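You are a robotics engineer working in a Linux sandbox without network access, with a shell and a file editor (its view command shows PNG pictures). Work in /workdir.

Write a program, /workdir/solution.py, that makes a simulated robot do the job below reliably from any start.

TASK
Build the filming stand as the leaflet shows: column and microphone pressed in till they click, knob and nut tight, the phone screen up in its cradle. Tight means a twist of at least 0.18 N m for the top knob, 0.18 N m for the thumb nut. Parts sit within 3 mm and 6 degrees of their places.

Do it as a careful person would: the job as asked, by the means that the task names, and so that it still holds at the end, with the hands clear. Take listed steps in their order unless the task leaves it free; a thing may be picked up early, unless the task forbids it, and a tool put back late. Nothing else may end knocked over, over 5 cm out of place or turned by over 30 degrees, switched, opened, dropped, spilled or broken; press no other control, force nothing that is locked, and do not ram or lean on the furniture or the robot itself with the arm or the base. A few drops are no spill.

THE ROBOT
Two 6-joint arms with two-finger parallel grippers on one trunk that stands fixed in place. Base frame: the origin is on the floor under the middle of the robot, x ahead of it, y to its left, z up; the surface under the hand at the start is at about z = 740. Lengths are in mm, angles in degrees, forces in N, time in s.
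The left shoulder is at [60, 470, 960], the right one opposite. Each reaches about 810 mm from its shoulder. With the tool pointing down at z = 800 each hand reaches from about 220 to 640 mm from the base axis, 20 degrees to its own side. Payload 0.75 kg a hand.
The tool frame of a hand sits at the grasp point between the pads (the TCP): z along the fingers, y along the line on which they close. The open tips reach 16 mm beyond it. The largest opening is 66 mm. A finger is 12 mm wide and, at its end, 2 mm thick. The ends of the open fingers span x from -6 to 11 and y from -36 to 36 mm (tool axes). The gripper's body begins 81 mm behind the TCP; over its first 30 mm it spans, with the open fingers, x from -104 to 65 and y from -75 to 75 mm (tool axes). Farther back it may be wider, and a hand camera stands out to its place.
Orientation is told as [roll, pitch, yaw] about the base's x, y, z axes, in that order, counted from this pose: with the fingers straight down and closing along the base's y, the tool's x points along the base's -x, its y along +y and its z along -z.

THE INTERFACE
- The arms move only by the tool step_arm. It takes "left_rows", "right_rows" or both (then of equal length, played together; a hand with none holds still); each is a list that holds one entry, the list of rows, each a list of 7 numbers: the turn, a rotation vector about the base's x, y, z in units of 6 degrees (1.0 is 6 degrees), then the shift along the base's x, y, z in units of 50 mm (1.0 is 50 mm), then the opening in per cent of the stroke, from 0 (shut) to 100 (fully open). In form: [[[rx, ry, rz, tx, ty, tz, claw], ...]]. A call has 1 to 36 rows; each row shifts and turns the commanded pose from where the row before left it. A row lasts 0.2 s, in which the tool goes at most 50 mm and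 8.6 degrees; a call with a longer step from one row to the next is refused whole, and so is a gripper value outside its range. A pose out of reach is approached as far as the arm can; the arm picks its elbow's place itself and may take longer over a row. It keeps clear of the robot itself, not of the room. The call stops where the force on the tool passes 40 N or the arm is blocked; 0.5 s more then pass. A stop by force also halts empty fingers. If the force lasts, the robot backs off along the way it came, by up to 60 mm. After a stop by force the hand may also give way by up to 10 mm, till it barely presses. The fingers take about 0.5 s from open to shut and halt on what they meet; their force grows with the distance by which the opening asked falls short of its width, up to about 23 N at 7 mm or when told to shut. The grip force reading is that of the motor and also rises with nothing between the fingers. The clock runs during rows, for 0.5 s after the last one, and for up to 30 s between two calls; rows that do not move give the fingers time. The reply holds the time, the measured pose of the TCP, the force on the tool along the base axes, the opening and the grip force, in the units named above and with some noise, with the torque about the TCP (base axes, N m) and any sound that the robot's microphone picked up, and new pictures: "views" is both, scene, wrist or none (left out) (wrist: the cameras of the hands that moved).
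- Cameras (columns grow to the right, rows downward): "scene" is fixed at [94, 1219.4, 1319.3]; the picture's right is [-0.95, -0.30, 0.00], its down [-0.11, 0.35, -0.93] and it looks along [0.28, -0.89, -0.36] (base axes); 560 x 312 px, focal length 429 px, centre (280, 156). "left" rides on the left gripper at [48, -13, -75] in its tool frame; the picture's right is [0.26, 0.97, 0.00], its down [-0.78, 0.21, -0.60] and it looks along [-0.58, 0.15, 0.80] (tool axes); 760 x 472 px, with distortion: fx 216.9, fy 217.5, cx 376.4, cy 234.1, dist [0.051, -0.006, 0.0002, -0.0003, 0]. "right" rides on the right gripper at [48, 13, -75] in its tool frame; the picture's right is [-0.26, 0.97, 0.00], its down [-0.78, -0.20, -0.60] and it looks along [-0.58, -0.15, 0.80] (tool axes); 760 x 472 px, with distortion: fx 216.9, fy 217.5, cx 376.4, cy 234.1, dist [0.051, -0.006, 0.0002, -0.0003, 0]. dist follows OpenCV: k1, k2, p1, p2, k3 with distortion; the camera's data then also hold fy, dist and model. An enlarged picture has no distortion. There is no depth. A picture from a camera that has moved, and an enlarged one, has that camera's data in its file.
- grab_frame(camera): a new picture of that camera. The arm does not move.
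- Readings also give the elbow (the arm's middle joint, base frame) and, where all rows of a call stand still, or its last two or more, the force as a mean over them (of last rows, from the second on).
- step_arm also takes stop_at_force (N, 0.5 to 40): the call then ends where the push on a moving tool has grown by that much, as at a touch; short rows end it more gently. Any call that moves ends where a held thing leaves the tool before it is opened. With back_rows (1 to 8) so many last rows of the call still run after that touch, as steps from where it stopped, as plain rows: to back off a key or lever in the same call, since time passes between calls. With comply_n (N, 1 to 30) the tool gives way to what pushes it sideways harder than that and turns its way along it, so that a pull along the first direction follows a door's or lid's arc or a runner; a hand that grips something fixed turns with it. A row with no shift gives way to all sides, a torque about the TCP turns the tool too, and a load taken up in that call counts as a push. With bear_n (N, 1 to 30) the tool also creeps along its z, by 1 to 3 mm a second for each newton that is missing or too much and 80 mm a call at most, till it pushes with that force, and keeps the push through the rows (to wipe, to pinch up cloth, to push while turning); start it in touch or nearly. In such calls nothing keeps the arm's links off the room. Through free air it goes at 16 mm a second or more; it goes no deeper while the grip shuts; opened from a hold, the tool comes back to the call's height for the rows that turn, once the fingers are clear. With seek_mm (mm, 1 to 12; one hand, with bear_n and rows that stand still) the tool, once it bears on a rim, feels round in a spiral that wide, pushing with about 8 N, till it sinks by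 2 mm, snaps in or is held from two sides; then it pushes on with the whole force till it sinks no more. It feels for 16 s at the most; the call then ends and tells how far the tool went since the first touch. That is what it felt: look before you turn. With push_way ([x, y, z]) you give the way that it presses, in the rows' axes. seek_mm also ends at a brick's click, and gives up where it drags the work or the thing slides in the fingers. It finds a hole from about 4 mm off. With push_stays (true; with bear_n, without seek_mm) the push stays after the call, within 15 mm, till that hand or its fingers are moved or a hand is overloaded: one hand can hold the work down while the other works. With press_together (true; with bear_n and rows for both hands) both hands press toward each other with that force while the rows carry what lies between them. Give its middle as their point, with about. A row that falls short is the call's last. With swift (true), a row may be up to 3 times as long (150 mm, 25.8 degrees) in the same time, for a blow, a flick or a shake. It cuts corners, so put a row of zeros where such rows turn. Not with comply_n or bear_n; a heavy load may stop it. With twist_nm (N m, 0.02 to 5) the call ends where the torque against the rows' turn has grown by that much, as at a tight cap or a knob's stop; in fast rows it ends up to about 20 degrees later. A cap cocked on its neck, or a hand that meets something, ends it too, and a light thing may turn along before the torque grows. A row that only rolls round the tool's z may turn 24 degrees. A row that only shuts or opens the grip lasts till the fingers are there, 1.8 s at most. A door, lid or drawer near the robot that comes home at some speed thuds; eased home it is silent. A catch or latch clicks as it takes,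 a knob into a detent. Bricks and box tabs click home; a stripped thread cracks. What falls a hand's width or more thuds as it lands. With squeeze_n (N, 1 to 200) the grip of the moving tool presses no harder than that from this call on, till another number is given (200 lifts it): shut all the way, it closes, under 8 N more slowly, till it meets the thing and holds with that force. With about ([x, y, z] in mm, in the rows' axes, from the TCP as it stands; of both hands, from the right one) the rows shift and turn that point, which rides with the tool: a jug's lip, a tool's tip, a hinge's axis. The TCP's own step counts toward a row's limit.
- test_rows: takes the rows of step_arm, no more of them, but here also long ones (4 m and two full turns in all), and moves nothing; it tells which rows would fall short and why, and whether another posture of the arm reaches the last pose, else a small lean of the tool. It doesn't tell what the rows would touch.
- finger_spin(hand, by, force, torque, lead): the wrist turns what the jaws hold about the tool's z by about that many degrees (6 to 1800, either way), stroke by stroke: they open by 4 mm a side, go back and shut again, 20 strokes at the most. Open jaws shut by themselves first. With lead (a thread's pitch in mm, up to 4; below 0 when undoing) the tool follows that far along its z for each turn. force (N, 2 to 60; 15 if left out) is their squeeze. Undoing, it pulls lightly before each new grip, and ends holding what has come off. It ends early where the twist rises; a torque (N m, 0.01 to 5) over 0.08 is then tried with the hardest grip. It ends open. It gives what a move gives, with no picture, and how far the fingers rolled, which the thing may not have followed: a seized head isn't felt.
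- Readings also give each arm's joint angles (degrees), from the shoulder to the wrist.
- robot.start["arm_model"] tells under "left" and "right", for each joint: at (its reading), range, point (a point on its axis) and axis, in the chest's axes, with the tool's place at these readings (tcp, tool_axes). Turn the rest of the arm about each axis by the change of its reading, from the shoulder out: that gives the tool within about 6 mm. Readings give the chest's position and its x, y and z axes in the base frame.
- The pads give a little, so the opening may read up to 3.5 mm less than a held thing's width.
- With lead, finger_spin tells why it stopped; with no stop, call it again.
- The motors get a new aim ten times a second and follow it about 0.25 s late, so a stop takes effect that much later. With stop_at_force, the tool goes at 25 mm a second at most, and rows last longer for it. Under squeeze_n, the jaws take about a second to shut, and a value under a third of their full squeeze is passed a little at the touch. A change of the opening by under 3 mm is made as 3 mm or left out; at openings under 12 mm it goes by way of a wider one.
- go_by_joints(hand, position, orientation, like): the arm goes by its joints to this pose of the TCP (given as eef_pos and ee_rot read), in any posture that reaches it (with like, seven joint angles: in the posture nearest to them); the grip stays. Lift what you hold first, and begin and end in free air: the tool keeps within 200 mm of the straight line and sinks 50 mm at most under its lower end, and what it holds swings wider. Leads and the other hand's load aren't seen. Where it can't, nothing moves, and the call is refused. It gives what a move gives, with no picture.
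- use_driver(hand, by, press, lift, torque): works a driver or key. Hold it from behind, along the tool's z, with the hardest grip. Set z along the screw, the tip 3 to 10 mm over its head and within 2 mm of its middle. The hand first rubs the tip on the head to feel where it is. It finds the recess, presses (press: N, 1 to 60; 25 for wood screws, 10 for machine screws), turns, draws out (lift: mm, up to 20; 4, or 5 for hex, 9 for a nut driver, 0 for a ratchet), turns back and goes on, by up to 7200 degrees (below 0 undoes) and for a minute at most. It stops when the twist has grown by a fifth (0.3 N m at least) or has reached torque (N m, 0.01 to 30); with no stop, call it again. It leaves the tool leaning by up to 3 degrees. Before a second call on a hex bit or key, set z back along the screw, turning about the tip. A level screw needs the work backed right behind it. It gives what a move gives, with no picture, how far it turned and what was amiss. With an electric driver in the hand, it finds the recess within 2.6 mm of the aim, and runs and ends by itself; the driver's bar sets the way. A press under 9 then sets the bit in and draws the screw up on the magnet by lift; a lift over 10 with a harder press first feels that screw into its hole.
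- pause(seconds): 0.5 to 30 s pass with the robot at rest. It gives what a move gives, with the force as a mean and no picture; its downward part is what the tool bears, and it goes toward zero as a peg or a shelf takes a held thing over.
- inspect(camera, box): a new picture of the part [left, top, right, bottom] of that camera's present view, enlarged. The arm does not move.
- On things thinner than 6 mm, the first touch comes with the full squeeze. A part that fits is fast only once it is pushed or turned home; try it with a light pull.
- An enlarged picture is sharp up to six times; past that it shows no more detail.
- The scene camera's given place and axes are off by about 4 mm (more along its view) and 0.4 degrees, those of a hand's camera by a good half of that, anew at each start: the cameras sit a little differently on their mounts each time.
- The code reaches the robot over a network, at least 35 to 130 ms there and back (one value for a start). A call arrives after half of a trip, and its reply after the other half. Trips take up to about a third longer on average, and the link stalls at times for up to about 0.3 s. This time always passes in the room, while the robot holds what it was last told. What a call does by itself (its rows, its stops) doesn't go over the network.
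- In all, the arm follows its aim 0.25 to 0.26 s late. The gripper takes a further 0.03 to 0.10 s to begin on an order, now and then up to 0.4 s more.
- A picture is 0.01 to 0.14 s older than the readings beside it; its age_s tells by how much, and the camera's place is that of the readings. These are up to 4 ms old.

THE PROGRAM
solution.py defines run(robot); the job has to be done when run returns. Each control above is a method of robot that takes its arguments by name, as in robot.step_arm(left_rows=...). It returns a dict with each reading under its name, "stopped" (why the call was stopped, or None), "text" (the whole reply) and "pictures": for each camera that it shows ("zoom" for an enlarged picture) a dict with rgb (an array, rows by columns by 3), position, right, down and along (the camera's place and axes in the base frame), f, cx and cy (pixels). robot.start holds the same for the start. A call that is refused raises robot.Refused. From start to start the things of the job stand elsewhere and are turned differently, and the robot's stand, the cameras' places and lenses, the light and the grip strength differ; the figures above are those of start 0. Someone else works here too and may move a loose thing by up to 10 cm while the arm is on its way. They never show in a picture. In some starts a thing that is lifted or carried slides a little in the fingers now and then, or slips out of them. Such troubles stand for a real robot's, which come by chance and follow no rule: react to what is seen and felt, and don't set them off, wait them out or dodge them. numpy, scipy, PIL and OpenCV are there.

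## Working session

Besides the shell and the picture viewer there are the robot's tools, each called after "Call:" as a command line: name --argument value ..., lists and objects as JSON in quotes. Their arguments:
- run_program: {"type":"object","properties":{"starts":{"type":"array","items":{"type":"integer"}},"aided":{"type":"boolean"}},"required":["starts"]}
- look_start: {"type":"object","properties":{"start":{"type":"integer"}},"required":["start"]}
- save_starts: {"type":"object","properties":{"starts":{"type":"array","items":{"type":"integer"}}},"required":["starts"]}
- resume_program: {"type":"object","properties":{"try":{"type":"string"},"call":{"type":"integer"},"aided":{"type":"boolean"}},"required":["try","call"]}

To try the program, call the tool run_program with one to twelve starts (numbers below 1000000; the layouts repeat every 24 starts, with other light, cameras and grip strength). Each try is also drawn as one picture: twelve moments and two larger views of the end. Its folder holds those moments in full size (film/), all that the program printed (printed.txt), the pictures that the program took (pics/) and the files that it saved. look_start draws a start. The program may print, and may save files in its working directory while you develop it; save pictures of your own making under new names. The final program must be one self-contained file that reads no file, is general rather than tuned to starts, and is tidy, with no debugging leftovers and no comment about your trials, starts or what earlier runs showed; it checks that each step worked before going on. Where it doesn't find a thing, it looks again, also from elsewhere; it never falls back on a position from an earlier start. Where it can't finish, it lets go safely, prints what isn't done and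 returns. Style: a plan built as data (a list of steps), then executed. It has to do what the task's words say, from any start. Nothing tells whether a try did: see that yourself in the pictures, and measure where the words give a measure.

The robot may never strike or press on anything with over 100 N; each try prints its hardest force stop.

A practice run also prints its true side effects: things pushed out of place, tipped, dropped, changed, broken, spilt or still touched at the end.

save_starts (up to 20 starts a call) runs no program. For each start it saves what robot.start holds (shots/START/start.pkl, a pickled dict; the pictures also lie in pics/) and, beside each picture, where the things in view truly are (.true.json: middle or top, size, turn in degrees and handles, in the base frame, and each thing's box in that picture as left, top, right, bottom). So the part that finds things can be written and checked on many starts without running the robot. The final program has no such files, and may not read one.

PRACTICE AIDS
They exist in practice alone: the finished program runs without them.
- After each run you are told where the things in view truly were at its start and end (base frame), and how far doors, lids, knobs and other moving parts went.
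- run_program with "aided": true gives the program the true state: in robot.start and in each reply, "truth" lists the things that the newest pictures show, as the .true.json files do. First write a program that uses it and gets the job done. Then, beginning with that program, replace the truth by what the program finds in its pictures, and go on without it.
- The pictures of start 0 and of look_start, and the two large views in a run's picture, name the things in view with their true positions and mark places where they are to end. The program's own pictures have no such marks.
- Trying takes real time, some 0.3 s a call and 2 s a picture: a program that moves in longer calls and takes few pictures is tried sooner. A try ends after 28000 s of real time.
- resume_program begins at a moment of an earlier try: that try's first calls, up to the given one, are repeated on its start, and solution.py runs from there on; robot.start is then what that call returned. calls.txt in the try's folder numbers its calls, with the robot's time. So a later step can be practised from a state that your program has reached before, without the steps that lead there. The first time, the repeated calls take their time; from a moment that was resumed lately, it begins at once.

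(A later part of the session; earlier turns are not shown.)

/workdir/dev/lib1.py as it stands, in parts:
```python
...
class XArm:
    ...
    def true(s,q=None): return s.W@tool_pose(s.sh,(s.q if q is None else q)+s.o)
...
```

```bash
cd /workdir; cat src/c_vision.py src/d_kin.py
```

```text
# ---------------------------------------------------------------------------
# Vision: shapes are fitted to the edges in one or more pictures
# ---------------------------------------------------------------------------
class Body:
    """A rigid thing with a pose T in its parent's frame (the base frame if it has none)."""

    def __init__(self, name, shape, T=None, parent=None):
        self.name, self.shape, self.parent = name, shape, parent
        self.T = np.eye(4) if T is None else T

    @property
    def world(self):
        return self.T if self.parent is None else self.parent.world @ self.T

    @property
    def place(self):
        return self.world[:3, 3]

    def chain(self):
        return [self] + (self.parent.chain() if self.parent else [])

    def attach(self, parent):
        self.T = self.world if parent is None else inv(parent.world) @ self.world
        self.parent = parent


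class View:
    """A picture, taken by a camera body whose axes are right, down and along."""

    def __init__(self, picture, camera):
        self.camera, self.rgb = camera, picture["rgb"]
        self.f = np.array([picture["f"], picture.get("fy", picture["f"])], float)
        self.centre = np.array([picture["cx"], picture["cy"]], float)
        self.k = np.array(picture.get("dist", np.zeros(5)), float)
        self.size = np.array(self.rgb.shape[1::-1])
        self._levels = {}

    def level(self, blur):
        if blur not in self._levels:
            self._levels[blur] = cv2.GaussianBlur(np.log(self.rgb.astype(np.float32) + 25), (0, 0), 0.7 * blur)
        return self._levels[blur]

    def pixels(self, local):
        """Pixels of points in the camera's frame; those far outside the field go off the picture."""
        flat = local[..., :2] / np.maximum(local[..., 2:], 1e-3)
        r2 = np.minimum((flat ** 2).sum(-1, keepdims=True), 5.0)
        return flat * (1 + self.k[0] * r2 + self.k[1] * r2 ** 2) * self.f + self.centre

    def project(self, points):
        return self.pixels(apply(inv(self.camera.world), points))

    def inside(self, uv, margin=2.0):
        return ((uv > margin) & (uv < self.size - 1 - margin)).all(-1)

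    def sample(self, image, uv):
        uv = uv.astype(np.float32)
        return cv2.remap(image, uv[..., 0], uv[..., 1], cv2.INTER_LINEAR, borderMode=cv2.BORDER_REPLICATE)

    def hidden(self, points, bodies):
        result = np.zeros(len(points), bool)
        for body in bodies:
            if body.shape.corners and not result.all():
                back = inv(body.world)
                result[~result] = body.shape.hides(apply(back, points[~result]), apply(back, self.camera.place),
                                                   body.shape.halo)
        return result

    def edges(self, body, hiders, spacing=4.0):
        """The body's edge points that should show: own-frame points, tangents, kinds."""
        T = body.world
        points, tangents, kinds = body.shape.outline(apply(inv(T), self.camera.place))
        to_camera = inv(self.camera.world) @ T
        local = apply(to_camera, points)
        uv = self.pixels(local)
        pace = np.linalg.norm(self.pixels(local + 0.1 * tangents @ to_camera[:3, :3].T) - uv, axis=1) * 10
        keep = np.flatnonzero(self.inside(uv, 4) & (local[:, 2] > 15) & (pace * local[:, 2] > 0.2 * self.f[0]))
        travelled = np.floor(np.cumsum(pace[keep] * body.shape.spacing) / spacing)
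        keep = keep[np.diff(travelled, prepend=-1) > 0]
        keep = keep[~self.hidden(apply(T, points[keep]), [body] + [b for b in hiders if b is not body])]
        return points[keep], tangents[keep], kinds[keep]

    def normals(self, body, points, tangents):
        to_camera = inv(self.camera.world) @ body.world
        local = apply(to_camera, points)
        uv = self.pixels(local)
        way = unit(self.pixels(local + 0.1 * tangents @ to_camera[:3, :3].T) - uv)
        return uv, np.stack([-way[:, 1], way[:, 0]], 1), local[:, 2]

    def response(self, uv, normal, kind, stride, reach):
        """How much of an edge (or a bright line) lies at each of 2 * reach + 1 strides along the normals."""
        offsets = np.arange(-reach - 2, reach + 3)[None, :, None] * stride
        along = np.stack([normal[:, 1], -normal[:, 0]], 1)[:, None] * min(stride, 2.0)
        track = uv[:, None] + offsets * normal[:, None]
        image = self.level(2 ** int(max(0, np.round(np.log2(stride)))))
        profile = sum(self.sample(image, track + k * along) for k in (-2, -1, 0, 1, 2)) / 5
        if kind == LINE:
            grey = profile.mean(2)
            return 3 * np.maximum(np.minimum(grey[:, 2:-2] - grey[:, :-4], grey[:, 2:-2] - grey[:, 4:]), 0), profile
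        change = profile[:, 3:-1] - profile[:, 1:-3]
        grey = change.mean(2, keepdims=True)
        return np.sqrt(grey[..., 0] ** 2 + 3 * ((change - grey) ** 2).mean(2)), profile


class Trace:
    """Where a view shows edges near those of a body as it is now believed to lie."""
    REACH, PEAKS = 9, 4

    def __init__(self, view, body, edges, kind, radius):
        self.view, self.body = view, body
        self.points, self.tangents = edges
        uv, self.normal, depth = view.normals(body, *edges)
        self.scale = view.f[0] / depth
        scale = np.median(self.scale)
        self.radius = radius * scale
        self.stride = max(0.8, self.radius / self.REACH, (0.45 if kind == LINE else 0.12) * scale)
        response, _ = view.response(uv, self.normal, kind, self.stride, self.REACH)
        left, mid, right = response[:, :-2], response[:, 1:-1], response[:, 2:]
        strength = np.where((mid > left) & (mid >= right), mid, 0)
        best = np.argsort(-strength, axis=1)[:, :self.PEAKS]
        exact = best + 1 - self.REACH + np.take_along_axis(
            0.5 * (left - right) / np.minimum(left - 2 * mid + right, -1e-9), best, 1).clip(-0.5, 0.5)
        self.strength = np.take_along_axis(strength, best, 1)
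        self.trust = self.strength ** 2 / (self.strength ** 2 + 0.04 ** 2)
        self.marks = (uv * self.normal).sum(1)[:, None] + exact * self.stride
        self.grain = np.hypot(0.4 * self.stride, 0.15 * self.scale)

    def misses(self):
        world = apply(self.body.world, self.points)
        uv = self.view.project(world)
        return world, uv, self.marks - (uv * self.normal).sum(1)[:, None]

    def matched(self):
        """For each point, whether a clear edge lies on it."""
        close = np.abs(self.misses()[2]) < 2 * self.grain[:, None]
        return (close & (self.strength > 0.03)).any(1)

    def equations(self, width, nodes):
        world, uv, miss = self.misses()
        sigma = np.maximum(width * self.radius, self.grain)[:, None]
        likely = self.trust * (0.05 + np.minimum(self.strength, 0.3)) * np.exp(-0.5 * (miss / sigma) ** 2)
        share = likely / (likely.sum(1, keepdims=True) + 0.015)
        weight = share.sum(1)
        mean = (share * miss).sum(1) / (weight + 1e-9)
        slope = np.stack([((self.view.project(world + 0.01 * axis) - uv) * self.normal).sum(1) * 100
                          for axis in (X, Y, Z)], 1)
        J = np.zeros((len(world), 6 * len(nodes)))
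        for sign, chain in ((1, self.body.chain()), (-1, self.view.camera.chain())):
            for i, node in enumerate(nodes):
                if node in chain:
                    axes = node.parent.world[:3, :3] if node.parent else np.eye(3)
                    J[:, 6 * i:6 * i + 3] += sign * slope @ axes
                    J[:, 6 * i + 3:6 * i + 6] += sign * np.radians(np.cross(world - node.place, slope)) @ axes
        return J, mean, weight / (6 * self.grain * sigma[:, 0])


def traces_of(views, bodies, hiders, radius):
    traces = []
    for view in views:
        for body in bodies:
            points, tangents, kinds = view.edges(body, hiders)
            for kind in (STEP, LINE):
                chosen = kinds == kind
                if chosen.sum() >= 3:
                    traces.append(Trace(view, body, (points[chosen], tangents[chosen]), kind, radius))
    return traces


def fit(views, bodies, free, hiders, radii=(4, 2, 1), priors=None):
    """Moves the free bodies ({body: six standard deviations}) till the bodies' edges lie on the pictures' edges.

    radii: how far from where they are believed to be (mm) edges are sought, round by round.
    Returns for each body the share and the number of its points that found an edge."""
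    nodes = list(free)
    means = [(priors or {}).get(node, node.T).copy() for node in nodes]
    stiffness = 1 / np.concatenate([np.asarray(free[node], float) for node in nodes] or [[]]) ** 2
    traces = []
    for radius in radii:
        traces = traces_of(views, bodies, hiders, radius)
        for width in (0.5, 0.4, 0.3, 0.2, 0.15, 0.1) if nodes else ():
            H = np.diag(stiffness)
            g = stiffness * np.concatenate([gap(node.T, mean) for node, mean in zip(nodes, means)])
            for trace in traces:
                J, miss, weight = trace.equations(width, nodes)
                H += J.T @ (J * weight[:, None])
                g += J.T @ (miss * weight)
            for node, step in zip(nodes, np.linalg.solve(H, g).reshape(-1, 6)):
                node.T = nudged(node.T, step)
    found = {body: np.concatenate([t.matched() for t in traces if t.body is body] or [[]]) for body in bodies}
    return {body: (float(hits.mean()) if len(hits) else 0.0, int(hits.sum())) for body, hits in found.items()}
# ---------------------------------------------------------------------------
# Kinematics of one arm, from its shoulder: waist, shoulder, elbow, forearm roll, wrist pitch, wrist roll
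# ---------------------------------------------------------------------------
UPPER_ARM, FOREARM, HAND = np.array([60.0, 0.0, 300.0]), 300.0, 199.7
JOINT_AXES, JOINT_OFFSETS = (2, 1, 1, 0, 1, 0), (0 * X, 0 * X, UPPER_ARM, 0 * X, FOREARM * X, 0 * X)
TOOL = pose(HAND * X, spin(1, 90))
JOINT_LOW = np.array([-120, -80, 26, -165, -90, -167])
JOINT_HIGH = np.array([120, 66, 168, 165, 108, 167])


def frames(q):
    """The frames of the six joints, then that of the tool, for one posture or many."""
    angles = np.asarray(q, float) - (0, 0, 90, 0, 0, 0)
    T, result = np.eye(4), []
    for i, (axis, offset) in enumerate(zip(JOINT_AXES, JOINT_OFFSETS)):
        T = T @ shifted(spin(axis, angles[..., i]), offset)
        result.append(T)
    return result + [T @ TOOL]


def tool_pose(q):
    return frames(q)[-1]


def jacobian(q):
    """The tool's step (mm, degrees) for a degree of each joint."""
    *joints, tool = frames(q)
    axes = np.array([T[:3, axis] for T, axis in zip(joints, JOINT_AXES)])
    levers = tool[:3, 3] - np.array([T[:3, 3] for T in joints])
    return np.vstack([np.radians(np.cross(axes, levers)).T, axes.T])


def joints_for(T, like=None):
    """Joint angles that put the tool at T (NaN out of reach), the wrist's posture nearest to like."""
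    wrist = T[..., :3, 3] - HAND * T[..., :3, 2]
    upper, span = norm(UPPER_ARM), np.linalg.norm(wrist, axis=-1)
    span = np.where((span > 60) & (span < upper + FOREARM), span, np.nan)
    rise = np.arcsin(wrist[..., 2] / span)
    lean = 90 - np.degrees(rise + np.arccos((upper ** 2 + span ** 2 - FOREARM ** 2) / (2 * upper * span)))
    droop = np.degrees(np.arccos((FOREARM ** 2 + span ** 2 - upper ** 2) / (2 * FOREARM * span)) - rise)
    waist = np.degrees(np.arctan2(wrist[..., 1], wrist[..., 0]))
    shoulder = lean - np.degrees(np.arctan2(UPPER_ARM[0], UPPER_ARM[2]))
    W = spin(1, -droop) @ spin(2, -waist) @ T @ spin(1, -90)
    roll, pitch, twirl = np.degrees([np.arctan2(W[..., 1, 0], -W[..., 2, 0]), np.arccos(W[..., 0, 0].clip(-1, 1)),
                                     np.arctan2(W[..., 0, 1], W[..., 0, 2])])
    q = np.stack([waist, shoulder, droop + 90 - shoulder, roll, pitch, twirl], -1)
    flipped = np.stack([waist, shoulder, q[..., 2], wrap(roll + 180), -pitch, wrap(twirl + 180)], -1)
    if like is None:
        flip = (np.abs(roll) > 125) & (leeway(flipped) > 0) | (leeway(q) < 0)
    else:
        flip = np.abs(flipped - like)[..., 3:].sum(-1) < np.abs(q - like)[..., 3:].sum(-1)
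    return np.where(flip[..., None], flipped, q)


def leeway(q):
    """How many degrees the joints keep from their limits (below 0 beyond them or out of reach)."""
    return np.nan_to_num(np.minimum(q - JOINT_LOW, JOINT_HIGH - q).min(-1), nan=-99.0)
```

```bash
cd /workdir; cat src/e_arm.py src/f_mat.py; cat dev/c2.py
```

```text
# ---------------------------------------------------------------------------
# One arm: its readings, its calibration, its camera and its soft joints
# ---------------------------------------------------------------------------
class Trouble(Exception):
    """Something did not go as planned; the step may be tried again."""


def camera_pose(picture):
    axes = np.array([picture["right"], picture["down"], picture["along"]]).T
    return pose(picture["position"], Rotation.from_matrix(axes).as_matrix())


def orientation(angles):
    return pose(R=Rotation.from_euler("xyz", angles, degrees=True).as_matrix()) @ DOWN


class Arm:
    STROKE = 66.0
    STIFFNESS = np.radians([70, 265, 227, 10.4, 37.1, 10.4])
    # Standard deviations of the calibration's unknowns: the shoulder's pose, the joints' zeros, the camera's mount
    DOUBT = np.array([25, 25, 4, 0.7, 0.7, 3, 1.5, 0.7, 0.7, 3, 1.5, 4, 2, 2, 2, 0.25, 0.25, 0.25])

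    def __init__(self, robot, side, pair):
        self.robot, self.side, self.pair = robot, side, pair
        pair.append(self)
        self.sign = 1 if side == "right" else -1
        self.signs = np.array([self.sign, 1, 1, self.sign, 1, self.sign])
        model, chest = robot.start["arm_model"][side], np.array(robot.start["chest position"])
        self.shoulder = pose(chest + model["point"][1])
        tool = pose(chest + model["tcp"], Rotation.from_matrix(np.array(model["tool_axes"]).T).as_matrix())
        self.told_mount = inv(tool) @ camera_pose(robot.start["pictures"][side])
        self.lens = View(robot.start["pictures"][side], None)
        self.hand = Body("hand", palm_shape(self.sign))
        self.camera = Body("camera", None, self.told_mount, self.hand)
        self.fingers = [Body("finger", finger_shape(s), parent=self.hand) for s in (-1, 1)]
        self.links = [Body("upper arm", UPPER_ARM_SHAPE), Body("forearm", FOREARM_SHAPE)]
        self.told_root, self.errors, self.fixes = self.shoulder, np.zeros(18), []
        self.root, self.trim, self.spread = self.shoulder, np.eye(4), np.diag(self.DOUBT ** 2)
        self.held = None
        # For each joint: how far its aim must lie from where it is to be, as a middle and half a dead band
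        self.lag = np.array([[0, -1.2, -0.5, 0, -0.2, 0], [0.15, 0.8, 0.45, 0.35, 0.3, 0.3]]).T
        self.lag_spread = np.array([np.diag([s, s / 2]) ** 2 for s in (0.08, 0.25, 0.25, 0.15, 0.15, 0.15)])
        self.read(robot.start)
        self.aim, self.opening = self.q + self.lag[:, 0], self.width

    @property
    def other(self):
        return next(arm for arm in self.pair if arm is not self)

    @property
    def bodies(self):
        return [self.hand, *self.fingers, *self.links] + ([self.held] if self.held else [])

    @property
    def blinders(self):
        """The robot's bodies that may hide something from this arm's camera."""
        return self.fingers + ([self.held] if self.held else []) + self.other.bodies

    # Readings and calibration

    def read(self, reply):
        self.width, self.force = reply[self.side + "_width"], np.array(reply[self.side + "_contact_force"])
        self.q = np.delete(reply[self.side + "_joint angles"], 2) * self.signs
        self.refine(shifted(orientation(reply[self.side + "_ee_rot"]), reply[self.side + "_eef_pos"]), 0.1)

    def refine(self, tool, turn_noise):
        """Sharpens the joint readings by a reading of the tool's pose and moves the arm's bodies there."""
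        J, weights = jacobian(self.q), 1 / np.array([0.07] * 3 + [turn_noise] * 3) ** 2
        miss = gap(self.shoulder @ tool_pose(self.q), tool)
        self.q = self.q + np.linalg.solve(J.T @ (J * weights[:, None]) + np.eye(6) / 0.2 ** 2, J.T @ (weights * miss))
        self.update()

    def update(self):
        chain = self.frames(self.q)
        self.links[0].T, self.links[1].T, self.hand.T = chain[1], chain[2], chain[-1]
        for finger, s in zip(self.fingers, (-1, 1)):
            finger.T = pose(Y * s * self.width / 2)

    def frames(self, q):
        *joints, tool = frames(np.asarray(q) + self.errors[6:12])
        return [self.root @ T for T in joints + [tool @ self.trim]]

    def joints(self, T, like=None):
        """The readings at which the tool truly is at T."""
        zeros = self.errors[6:12]
        return joints_for(inv(self.root) @ T @ inv(self.trim), None if like is None else like + zeros) - zeros

    def camera_at(self, q, errors):
        return nudged(self.told_root, errors[:6]) @ tool_pose(q + errors[6:12]) @ nudged(self.told_mount, errors[12:])

    def camera_slopes(self, q):
        here = self.camera_at(q, self.errors)
        return np.stack([gap(here, self.camera_at(q, self.errors + 0.01 * step)) * 100 for step in np.eye(18)], -1)

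    def camera_doubt(self):
        """The covariance of the camera's present pose."""
        slopes = self.camera_slopes(self.q)
        return slopes @ self.spread @ slopes.T + np.diag([0.4] * 3 + [0.12] * 3) ** 2

    def calibrate(self):
        """Finds the errors that explain where the camera was seen to be: fixes of readings, pose and covariance."""
        for _ in range(4):
            H = np.diag(1 / self.DOUBT ** 2)
            g = -H @ self.errors
            if self.fixes:
                q, seen, spread = map(np.array, zip(*self.fixes))
                weights = np.linalg.inv(spread + np.diag([0.3] * 3 + [0.08] * 3) ** 2)
                slopes, miss = self.camera_slopes(q), gap(self.camera_at(q, self.errors), seen)
                weights /= 1 + np.einsum("ni,nij,nj->n", miss, weights, miss)[:, None, None] / 100 * (_ > 1)
                H = H + np.einsum("nia,nij,njb->ab", slopes, weights, slopes)
                g = g + np.einsum("nia,nij,nj->a", slopes, weights, miss)
            self.spread = np.linalg.inv(H)
            self.errors = self.errors + self.spread @ g
        self.root, self.camera.T = nudged(self.told_root, self.errors[:6]), nudged(self.told_mount, self.errors[12:])
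        self.trim = np.eye(4)
        self.update()

    def keep_trim(self):
        """Takes the hand's pose, as a fit has left it, for true till the next long move."""
        self.trim = self.trim @ inv(self.frames(self.q)[-1]) @ self.hand.T

    # Pictures

    def picture(self, points=None):
        """The camera's whole view, or an enlarged one of these points."""
        if points is None:
            picture = self.robot.grab_frame(camera=self.side)["pictures"][self.side]
        else:
            size = self.lens.size
            uv = self.lens.pixels(apply(inv(self.camera.world), points)).clip(0, size)
            half = size / 2 * np.clip((np.ptp(uv, axis=0) / size).max() + 0.03, 1 / 6, 0.95)
            middle = ((uv.min(0) + uv.max(0)) / 2).clip(half, size - half)
            box = [int(v) for v in (*(middle - half), *(middle + half))]
            picture = self.robot.inspect(camera=self.side, box=box)["pictures"]["zoom"]
        self.refine(camera_pose(picture) @ inv(self.told_mount), 0.02)
        return View(picture, self.camera)

    # Motion

    def call(self, method, **arguments):
        reply = getattr(self.robot, method)(**arguments)
        for arm in self.pair:
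            arm.read(reply)
        return reply

    def sync(self):
        """Gives the arm an aim that is known, at which it stays where it is."""
        self.aim = self.q + self.lag[:, 0]
        T = self.shoulder @ tool_pose(self.aim)
        angles = Rotation.from_matrix((T @ DOWN)[:3, :3]).as_euler("xyz", degrees=True)
        try:
            self.call("go_by_joints", hand=self.side, position=T[:3, 3].tolist(), orientation=angles.tolist(),
                      like=np.insert(self.q * self.signs, 2, 0).tolist())
        except self.robot.Refused:
            self.aim = self.q.copy()

    def send(self, aims, openings=None, **options):
        """Plays these joint aims, a row each; returns the reply's text."""
        poses = tool_pose(np.vstack([self.aim, aims]))
        openings = np.broadcast_to(self.opening if openings is None else openings, len(poses) - 1)
        rows, text = [], ""
        for step, opening in zip(gap(poses[:-1], poses[1:]), openings):
            n = int(max(norm(step[:3]) / 48, norm(step[3:]) / 8.3)) + 1
            rows += [[*(step[3:] / 6 / n).tolist(), *(step[:3] / 50 / n).tolist(),
                      float(np.clip(100 * opening / self.STROKE, 0, 100))]] * n
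        self.opening = float(openings[-1])
        for start in range(0, len(rows), 36):
            reply = self.call("step_arm", **{self.side + "_rows": [rows[start:start + 36]]}, **options)
            text += reply["text"]
            if reply["stopped"]:
                self.aim = self.q.copy()
                self.sync()
                raise Trouble(f"the {self.side} arm was stopped ({reply['stopped']})")
        self.aim = np.array(aims[-1])
        return text

    def aims_along(self, path):
        """The aims that draw the joints through these postures, and the way each joint goes last."""
        ways = np.clip(np.diff(np.vstack([self.q, path]), axis=0) / 0.04, -1, 1)
        return path + self.lag[:, 0] + ways * self.lag[:, 1], ways[-1]

    def follow(self, path, free=True, openings=None):
        """Goes through these postures, a row each. In free air the lag that is left is learnt."""
        start = self.q
        aims, way = self.aims_along(path)
        self.send(np.vstack([aims, aims[-1]]), None if openings is None else np.append(openings, openings[-1]))
        for j in range(6) if free else ():
            spread, row = self.lag_spread[j], np.array([1, way[j]])
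            spread += np.diag([0.03, 0.015]) ** 2 * (1 + min(norm(self.q[1:3] - start[1:3]), 30))
            surprise = self.aim[j] - self.q[j] - row @ self.lag[j]
            if abs(way[j]) == 1 and abs(surprise) < 1.5:
                gain = spread @ row / (row @ spread @ row + (0.05 if j == 0 else 0.12) ** 2)
                self.lag[j] += gain * surprise
                self.lag[j, 1] = max(self.lag[j, 1], 0.05)
                spread -= np.outer(gain, row @ spread)

    def line(self, goal, pace, start=None):
        """Postures on the straight way to a pose, at so many millimetres a row."""
        q = self.q if start is None else start
        here = self.frames(q)[-1]
        step = gap(here, goal)
        path = []
        for T in between(here, goal, int(max(norm(step[:3]) / pace, norm(step[3:]) / 5)) + 1):
            q = self.joints(T, q)
            path.append(q)

    def glide(self, goal, pace=12.0, free=True):
        path = self.line(goal, pace)
        if leeway(path).min() < -4:
            raise Trouble(f"the {self.side} arm can't reach that far")
        self.follow(path, free)

    def push(self, q, force=0 * Z, torque=0 * Z):
        """How far beyond a posture the aim must lie for the tool to exert this force and torque."""
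        J, R = jacobian(q + self.errors[6:12]), self.root[:3, :3]
        return (np.degrees(J[:3].T @ (force @ R)) / 1000 + J[3:].T @ (torque @ R)) / self.STIFFNESS

    def grip(self, opening):
        self.send([self.aim], opening)
# ---------------------------------------------------------------------------
# Finding the mat, which gives the world its frame and the arms their calibration
# ---------------------------------------------------------------------------
def tones(rgb):
    """Brightness, blueness and redness, as logarithms."""
    r, g, b = np.moveaxis(np.log(np.asarray(rgb, np.float32) + 12), -1, 0)
    return np.stack([(r + g + b) / 3, b - r, (r + b) / 2 - g], -1)


def mat_pixels(view):
    tone = tones(cv2.GaussianBlur(view.rgb, (0, 0), 1))
    least = np.interp(view.rgb[..., 2], (225, 250), (0.24, 0.05))
    return (tone[..., 1] > least) & (tone[..., 1] < 1.0) & (np.abs(tone[..., 2]) < 0.09) & (tone[..., 0] > 3.9)


def align_with_mat(view, spread, hiders=()):
    """The step of the view's camera that lays the picture's blue pixels on the mat, and the share that they cover."""
    u, v = (a.ravel() for a in np.meshgrid(*(np.arange(2, n, 5) for n in view.size)))
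    flat = cv2.undistortPoints(np.stack([(u - view.centre[0]) / view.f[0], (v - view.centre[1]) / view.f[1]], 1),
                               np.eye(3), view.k)[:, 0]
    start = view.camera.world
    rays = np.hstack([flat, np.ones((len(flat), 1))]) @ start[:3, :3].T
    ground = start[:3, 3] - rays * (start[2, 3] / np.minimum(rays[:, 2:], -0.02))
    keep = (np.abs(ground[:, :2]) < MAT_HALF + 250).all(1) & (view.rgb[v, u].min(1) < 235)
    keep[keep] = ~view.hidden(ground[keep], hiders)
    rays, blue = rays[keep], mat_pixels(view)[v, u][keep]
    factor = np.linalg.cholesky(spread)

    def inside(x, softness):
        step = factor @ x
        turned, eye = rays @ turn(step[3:]).T, start[:3, 3] + step[:3]
        hit = eye[:2] - turned[:, :2] * (eye[2] / np.minimum(turned[:, 2:], -0.02))
        return 0.5 - 0.5 * np.tanh((np.abs(hit) - MAT_HALF).max(1) / softness)

    def cost(x, softness):
        chance = 0.01 + 0.65 * inside(x, softness)
        return -0.2 * np.log(np.where(blue, chance, 1 - chance)).sum() + x @ x / 2

    x = np.zeros(6)
    for softness in (30, 10, 4):
        x = minimize(cost, x, (softness,), "BFGS", options={"gtol": 0.05, "maxiter": 25}).x
    cover = inside(x, 2)
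    return factor @ x, float((cover * blue).sum() / (cover.sum() + 20))


def mat_in_scene(picture):
    """The mat's pose in the robot's frame, roughly, from the fixed camera; None if it doesn't show."""
    view = View(picture, Body("camera", None, camera_pose(picture)))
    grid = np.stack(np.meshgrid(np.arange(150, 900, 5), np.arange(-800, 800, 5), [MAT_HEIGHT]), -1)[:, :, 0]
    uv = view.project(grid)
    blue = view.sample(mat_pixels(view).astype(np.float32), uv)
    score = cv2.blur(np.where(view.inside(uv), blue - 0.1, 0), (60, 160), borderType=cv2.BORDER_CONSTANT)
    mat = pose(grid[np.unravel_index(score.argmax(), score.shape)])
    view.camera.T = inv(mat) @ camera_pose(picture)
    lever = np.vstack([np.radians(np.cross(Z, view.camera.place))[:, None], Z[:, None]])
    step, cover = align_with_mat(view, np.diag([30, 40, 2, 0.15, 0.15, 0.15]) ** 2 + 25 * lever @ lever.T)
    seen = camera_pose(picture) @ inv(nudged(view.camera.T, step))
    return pose((*seen[:2, 3], MAT_HEIGHT), spin(2, yaw_of(seen))) if cover > 0.2 else None
import sys,pickle,json,time,glob,os
for f in sorted(glob.glob('/workdir/src/*.py')): exec(compile(open(f).read(),f,'exec'))
from PIL import Image
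def overlay(view,bodies,hiders,S=1,gamma=.7,flip=True):
    im=cv2.resize((255*(view.rgb/255.)**gamma).astype(np.uint8),None,fx=S,fy=S,interpolation=cv2.INTER_CUBIC)
    for t in traces_of([view],bodies,hiders,1):
        uv=t.misses()[1]
        for q,m in zip(uv,t.matched()): cv2.circle(im,(int(((q[0]+.5)*S-.5)*16),int(((q[1]+.5)*S-.5)*16)),14,(0,255,0) if m else (255,0,0),-1,cv2.LINE_AA,4)
    return np.ascontiguousarray(im[::-1,::-1]) if flip else im
def tile(ims,cols,out='/workdir/dev/sheet.png',scale=1):
    h,w=max(i.shape[0] for i in ims),max(i.shape[1] for i in ims)
    W=np.zeros((h*((len(ims)+cols-1)//cols),w*cols,3),np.uint8)
    for i,im in enumerate(ims): W[(i//cols)*h:(i//cols)*h+im.shape[0],(i%cols)*w:(i%cols)*w+im.shape[1]]=im
    if scale!=1: W=cv2.resize(W,None,fx=scale,fy=scale,interpolation=cv2.INTER_AREA)
    Image.fromarray(W).save(out)
NAMES={'stand base':'base','square column':'column','microphone':'microphone','short spacer':'short spacer','long spacer':'long spacer','lamp yoke':'yoke','camera boom':'boom','thick washer':'washer','counterweight':'weight','top knob':'knob','thumb nut':'nut','spot lamp':'lamp','phone cradle':'cradle','phone':'phone'}
CENTRE={'base':(0,0,21),'column':(0,0,109),'microphone':(0,0,37),'short spacer':(0,0,27.5),'long spacer':(0,0,37.5),'yoke':(-29,0,8),'boom':(-20,0,28),'washer':(0,0,4.5),'weight':(0,0,6),'knob':(0,0,12),'nut':(0,0,8),'lamp':(0,0,23),'cradle':(0,0,7.5),'phone':(0,0,4.5)}
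def truth_things(s):
    seen={}
    for c in ('scene','left','right'):
        for t in json.load(open(f'/workdir/shots/{s}/pics/000_{c}.true.json'))['things']: seen[(t['name'],tuple(t['centre']))]=t
    return list(seen.values())
def true_mat(s):
    b=[t for t in truth_things(s) if t['name']=='stand base'][0]['centre']; return pose((b[0]+15,b[1],746))
def start_of(s): return pickle.load(open(f'/workdir/shots/{s}/start.pkl','rb'))
np.set_printoptions(precision=2,suppress=True,linewidth=200)
```

View /workdir/start0/pics/000_scene.png

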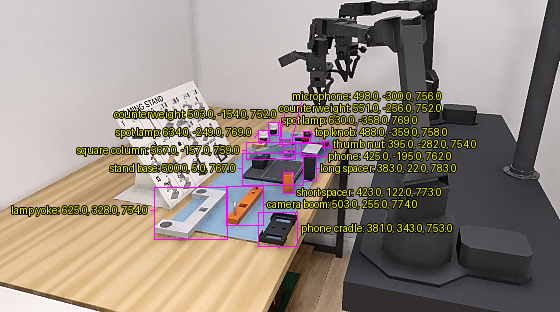

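```bash
cd /workdir; python3 -c "
import json
d=json.load(open('shots/0/pics/000_scene.true.json'))
print(d.keys())
for t in d['things']: print(t)
"; ls runs; cat dev/x3.py; cat dev/lib1.py | head -80
```

```text
dict_keys(['time_s', 'things'])
{'name': 'short spacer', 'centre': [423.0, 122.0, 773.0], 'size': [30.0, 30.0, 55.0], 'yaw': -163.0, 'tilt': 0, 'foot_top_z': [746.0, 801.0], 'box': [283, 172, 293, 193]}
{'name': 'long spacer', 'centre': [383.0, 22.0, 783.0], 'size': [30.0, 30.0, 75.0], 'yaw': -8.0, 'tilt': 0, 'foot_top_z': [746.0, 821.0], 'box': [303, 154, 316, 181]}
{'name': 'lamp yoke', 'centre': [625.0, 328.0, 754.0], 'size': [234.0, 92.0, 16.0], 'yaw': 90.0, 'tilt': 0, 'foot_top_z': [746.0, 762.0], 'box': [154, 187, 227, 239]}
{'name': 'spot lamp', 'centre': [634.0, -249.0, 769.0], 'size': [40.0, 40.0, 46.0], 'yaw': -109.0, 'tilt': 0, 'foot_top_z': [746.0, 792.0], 'box': [258, 130, 269, 141]}
{'name': 'spot lamp', 'centre': [630.0, -358.0, 769.0], 'size': [40.0, 40.0, 46.0], 'yaw': -91.0, 'tilt': 0, 'foot_top_z': [746.0, 792.0], 'box': [268, 122, 278, 135]}
{'name': 'camera boom', 'centre': [503.0, 255.0, 774.0], 'size': [32.0, 190.0, 56.0], 'yaw': 0.0, 'tilt': 0, 'foot_top_z': [746.0, 801.0], 'box': [226, 186, 263, 225]}
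{'name': 'thick washer', 'centre': [544.0, -369.0, 750.0], 'size': [30.0, 29.0, 9.0], 'yaw': 93.0, 'tilt': 0, 'foot_top_z': [746.0, 755.0]}
{'name': 'counterweight', 'centre': [503.0, -154.0, 752.0], 'size': [42.0, 40.0, 12.0], 'yaw': 10.0, 'tilt': 0, 'foot_top_z': [746.0, 758.0], 'box': [283, 150, 295, 157]}
{'name': 'counterweight', 'centre': [551.0, -256.0, 752.0], 'size': [42.0, 40.0, 12.0], 'yaw': -65.0, 'tilt': 0, 'foot_top_z': [746.0, 758.0], 'box': [279, 139, 290, 144]}
{'name': 'phone cradle', 'centre': [381.0, 343.0, 753.0], 'size': [125.0, 63.0, 15.0], 'yaw': 91.0, 'tilt': 0, 'foot_top_z': [746.0, 761.0], 'box': [258, 212, 297, 246]}
{'name': 'phone', 'centre': [425.0, -195.0, 762.0], 'size': [118.0, 56.0, 9.0], 'yaw': -90.0, 'tilt': 0, 'foot_top_z': [758.0, 767.0], 'box': [301, 142, 324, 156]}
{'name': 'square column', 'centre': [567.0, -157.0, 759.0], 'size': [30.0, 30.0, 218.0], 'yaw': -122.0, 'tilt': 92, 'foot_top_z': [740.0, 777.0], 'box': [246, 142, 295, 159]}
{'name': 'top knob', 'centre': [488.0, -359.0, 758.0], 'size': [32.0, 31.0, 24.0], 'yaw': -180.0, 'tilt': 0, 'foot_top_z': [746.0, 770.0], 'box': [303, 131, 311, 137]}
{'name': 'thumb nut', 'centre': [395.0, -282.0, 754.0], 'size': [26.0, 25.0, 16.0], 'yaw': 101.0, 'tilt': 0, 'foot_top_z': [746.0, 762.0], 'box': [322, 141, 329, 147]}
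{'name': 'microphone', 'centre': [498.0, -300.0, 756.0], 'size': [23.0, 23.0, 74.0], 'yaw': -12.0, 'tilt': 83, 'foot_top_z': [740.0, 772.0], 'box': [292, 137, 310, 143]}
{'name': 'stand base', 'centre': [500.0, 5.0, 767.0], 'size': [170.0, 170.0, 42.0], 'yaw': -90.0, 'tilt': 0, 'foot_top_z': [746.0, 788.0], 'box': [242, 153, 303, 185]}
002_start1
003_start0
004_start0
005_start0
007_start0
008_start0
009_start0
010_start0
011_start0
012_start0
013_start0
def run(robot):
    both=[]; a=XArm(robot,'right',both); b=XArm(robot,'left',both); sync(a); sync(b)
    S=apply(BASE,[55.1,0,41.6])
    b.go(watch(b,S+Z*10,-55,45,230,(0,-.5,1)))
    P=BT['column']; u=P[:3,2]; az=np.degrees(np.arctan2(-u[1],-u[0]))
    g=pick(a,P,pose(apply(P,[0,0,100])+Z*2,toolR(az,30)),45)
    a.go(shifted(a.true(),[-40,0,130]),line=True)
    for k in range(4):
        T=pose(S,yaw=90*k)@inv(g)
        if T[0,2]>.5: break
    print(a.ik(T))
    a.go(shifted(T,Z*90)); hover(a,shifted(T,Z*3)); snap(b,S,30,'hover'); snap(a,S,40,'hover'); a.note('hover')
    r=a.send([a.aim]*4,bear_n=20,seek_mm=4,push_way=[0,0,-1]); a.note('seek'); a.extra(); print('rel',gap(T,a.true())); snap(b,S,30,'seek'); snap(a,S,40,'seek')
    a.take(robot.pause(seconds=.5)); a.note('pause')
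    a.aim=a.q.copy()
    r=a.send([a.aim]*8,bear_n=28,push_way=[0,0,-1]); a.note('bear'); a.extra(); print('rel',gap(T,a.true())); snap(b,S,30,'bear')
# experiment helpers (dev only)
import pickle,time
np.set_printoptions(precision=2,suppress=True,linewidth=200)
CAL={'right':([-2.1,0.53,0.31,3.56,-0.78,4.73],[1.05,2.34,-0.91,-0.01,0.11,0.01],[2.7,0.27,3.15,0.27,-0.65,0.94]),'left':([-0.64,-0.56,-0.19,-0.12,0.43,-4.22],[-0.1,-2.46,1.82,-0.16,0.07,0],[-2.37,-1.49,-0.49,-0.04,0.54,0.77])}
def rpy2R(r): return Rotation.from_euler('xyz',r,degrees=True).as_matrix()@DOWN
def R2rpy(R): return Rotation.from_matrix(R@DOWN).as_euler('xyz',degrees=True)
def toolR(az,tilt,roll=0): return turn(Z*az)@turn(-Y*tilt)@DOWN@turn(Z*roll)
class XArm:
    BIAS=np.array([-.05,-1.15,-.45,0,-.2,0]); BAND=np.array([.125,.85,.6,.35,.4,.2])
    def __init__(s,robot,h,both):
        s.r,s.h=robot,h; s.sg=1 if h=='right' else -1; s.sh=np.array([60,-470*s.sg,960.]); s.both=both; both.append(s)
        s.o=np.array(CAL[h][0]); w=np.array(CAL[h][2]); s.W=pose(w[:3],turn(w[3:])); s.log=[]
        s.read(robot.start); s.aim=s.q.copy(); s.claw=min(100,s.width/.66); s.bias=s.BIAS.copy()
    def read(s,r):
        h=s.h; q=np.delete(r[h+'_joint angles'],2)*[s.sg,1,1,s.sg,1,s.sg]; T=pose(r[h+'_eef_pos'],rpy2R(r[h+'_ee_rot']))
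        J=jacobian(s.sh,q); w=1/np.array([.1]*3+[.12]*3)**2
        s.q=q+np.linalg.solve(J.T@(J*w[:,None])+np.eye(6)/.1**2,J.T@(w*gap(tool_pose(s.sh,q),T)))
        s.width=r[h+'_width']; s.force=np.array(r[h+'_contact_force']); s.moment=np.array(r[h+'_moment']); s.last=r
    def true(s,q=None): return s.W@tool_pose(s.sh,(s.q if q is None else q)+s.o)
    def ik(s,T): return joints_for(s.sh,inv(s.W)@T,s.q+s.o)-s.o
    def take(s,r):
        for a in s.both: a.read(r)
        return r
    def send(s,qs,claws=None,**k):
        Ts=[tool_pose(s.sh,q) for q in [s.aim]+list(qs)]; claws=claws or [s.claw]*len(qs)
        rows=[]
        for g,c in zip(map(gap,Ts,Ts[1:]),claws):
            n=int(max(norm(g[:3])/48,norm(g[3:])/8.3))+1; rows+=[[*map(float,g[3:]/6/n),*map(float,g[:3]/50/n),float(c)]]*n
        for i in range(0,len(rows),36):
            r=s.take(s.r.step_arm(**{s.h+'_rows':[rows[i:i+36]]},**k))
            if r['stopped']: print('stopped:',r['stopped']); break
        s.aim=np.array(qs[-1]); s.claw=claws[-1]; return r
    def path(s,q0,q1,v=30,w=6,line=False):
        A,B=tool_pose(s.sh,q0),tool_pose(s.sh,q1); g=gap(A,B); n=int(max(norm(g[:3])/v*1.1,norm(g[3:])/w*1.2,np.abs(q1-q0).max()/8))+1
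        if line: return [joints_for(s.sh,nudged(A,g*(i+1)/n),q0+(q1-q0)*(i+1)/n) for i in range(n)]
        return [q0+(q1-q0)*(i+1)/n for i in range(n)]
    def go(s,T,v=30,line=False,hold=1,**k):
        q=s.ik(T); p=[s.q]+s.path(s.q,q,v,line=line); qs=[b+s.bias+s.BAND*np.clip((b-a)/.03,-1,1) for a,b in zip(p,p[1:])]
        return s.send(qs+qs[-1:]*hold,**k)
    def settle(s,T,tries=3,tol=.15,way=-Z):
        q=s.ik(T); d=np.linalg.solve(jacobian(s.sh,q),np.r_[way,0,0,0]); sg=np.where(d>=0,1,-1); sg[0]=1
        errs=[]
        for i in range(tries):
            c=q+s.bias+sg*s.BAND
            back=c-sg*(2*s.BAND+.1)-d*2
            s.send([back,back,c-d*.7,c,c])
            e=gap(T,s.true()); errs.append(e); s.bias=s.bias+(q-s.q)
            if norm(e[:2])<tol: break
        s.sgn=sg
        return np.array(errs)
    def grip(s,c,**k): return s.send([s.aim],[c],**k)
    def note(s,tag):
        s.log.append((tag,s.aim.copy(),s.q.copy(),s.force,s.moment,s.width,s.last['time_s'],s.last['text']))
        print('%-10s'%tag,s.true()[:3,3],'lag',s.aim-s.q,'F',s.force,s.moment,'w',s.width,'t',s.last['time_s'],flush=True)
    def extra(s):
        t=[l for l in s.last['text'].split('\n') if not l.startswith(('left_','right_','chest','time_s'))]
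        if t: print('   >',t)
KP=np.radians([70,265,227,10.4,37.1,10.4])
def wrench(a,F,M=(0,0,0)):
    J=jacobian(a.sh,a.q); R=a.W[:3,:3].T
    return (J[:3].T@(R@F)*180/np.pi/1000+J[3:].T@(R@np.array(M,float)))/KP
def sync(a,q=None):
    q=a.q+a.bias if q is None else q; T=tool_pose(a.sh,q)
    a.take(a.r.go_by_joints(hand=a.h,position=list(map(float,T[:3,3])),orientation=list(map(float,R2rpy(T[:3,:3]))))); a.aim=q.copy()
SNAPS=[]
def snap(a,P=None,rad=60,tag=''):
    if P is None: p=a.r.grab_frame(camera=a.h)['pictures'][a.h]
    else:
        c,A=np.array([48,13*a.sg,-75.]),np.array([[-0.26*a.sg,0.97,0],[-0.78,-0.205*a.sg,-0.60],[-0.58,-0.15*a.sg,0.80]])
        q=A@(apply(inv(a.true()),P)-c); u,v=376.4+216.9*q[0]/q[2],234.1+217.5*q[1]/q[2]; hh=min(230,max(40,rad*217/q[2]+8)); w=hh*760/472
        u=np.clip(u,w,760-w); v=np.clip(v,hh,472-hh); p=a.r.inspect(camera=a.h,box=[int(u-w),int(v-hh),int(u+w),int(v+hh)])['pictures']['zoom']
    p=dict(p); p.update(cam=a.h,tag=tag,true=a.true(),q=a.q.copy(),others=[(b.h,b.true(),b.width) for b in a.both]); SNAPS.append(p); pickle.dump(SNAPS,open('snaps.pkl','wb')); return p
def watch(a,P,az,tilt,dist,ray=(0,-0.45,1)):
    c,A=np.array([48,13*a.sg,-75.]),np.array([[-0.26*a.sg,0.97,0],[-0.78,-0.205*a.sg,-0.60],[-0.58,-0.15*a.sg,0.80]])
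    R=toolR(az,tilt); return pose(np.array(P)-R@(c+A.T@unit(ray)*dist),R)
BT=dict(pickle.load(open('/workdir/dev/ba2.pkl','rb'))[1]); BASE=BT['base']
def pick(a,P,T,opening):
    """returns the part's pose in the tool"""
    a.claw=min(100,opening/.66); a.go(shifted(T,Z*110)); a.go(shifted(T,Z*30),line=True); a.bias=a.bias+a.ik(shifted(T,Z*30))-a.q; a.go(T,line=True,v=8); print('pick err',gap(T,a.true()))
    a.grip(0); a.note('grip'); g=inv(T)@P; e=apply(inv(a.true()),T[:3,3]); g[:3,3]+=e*[1,0,1]
```

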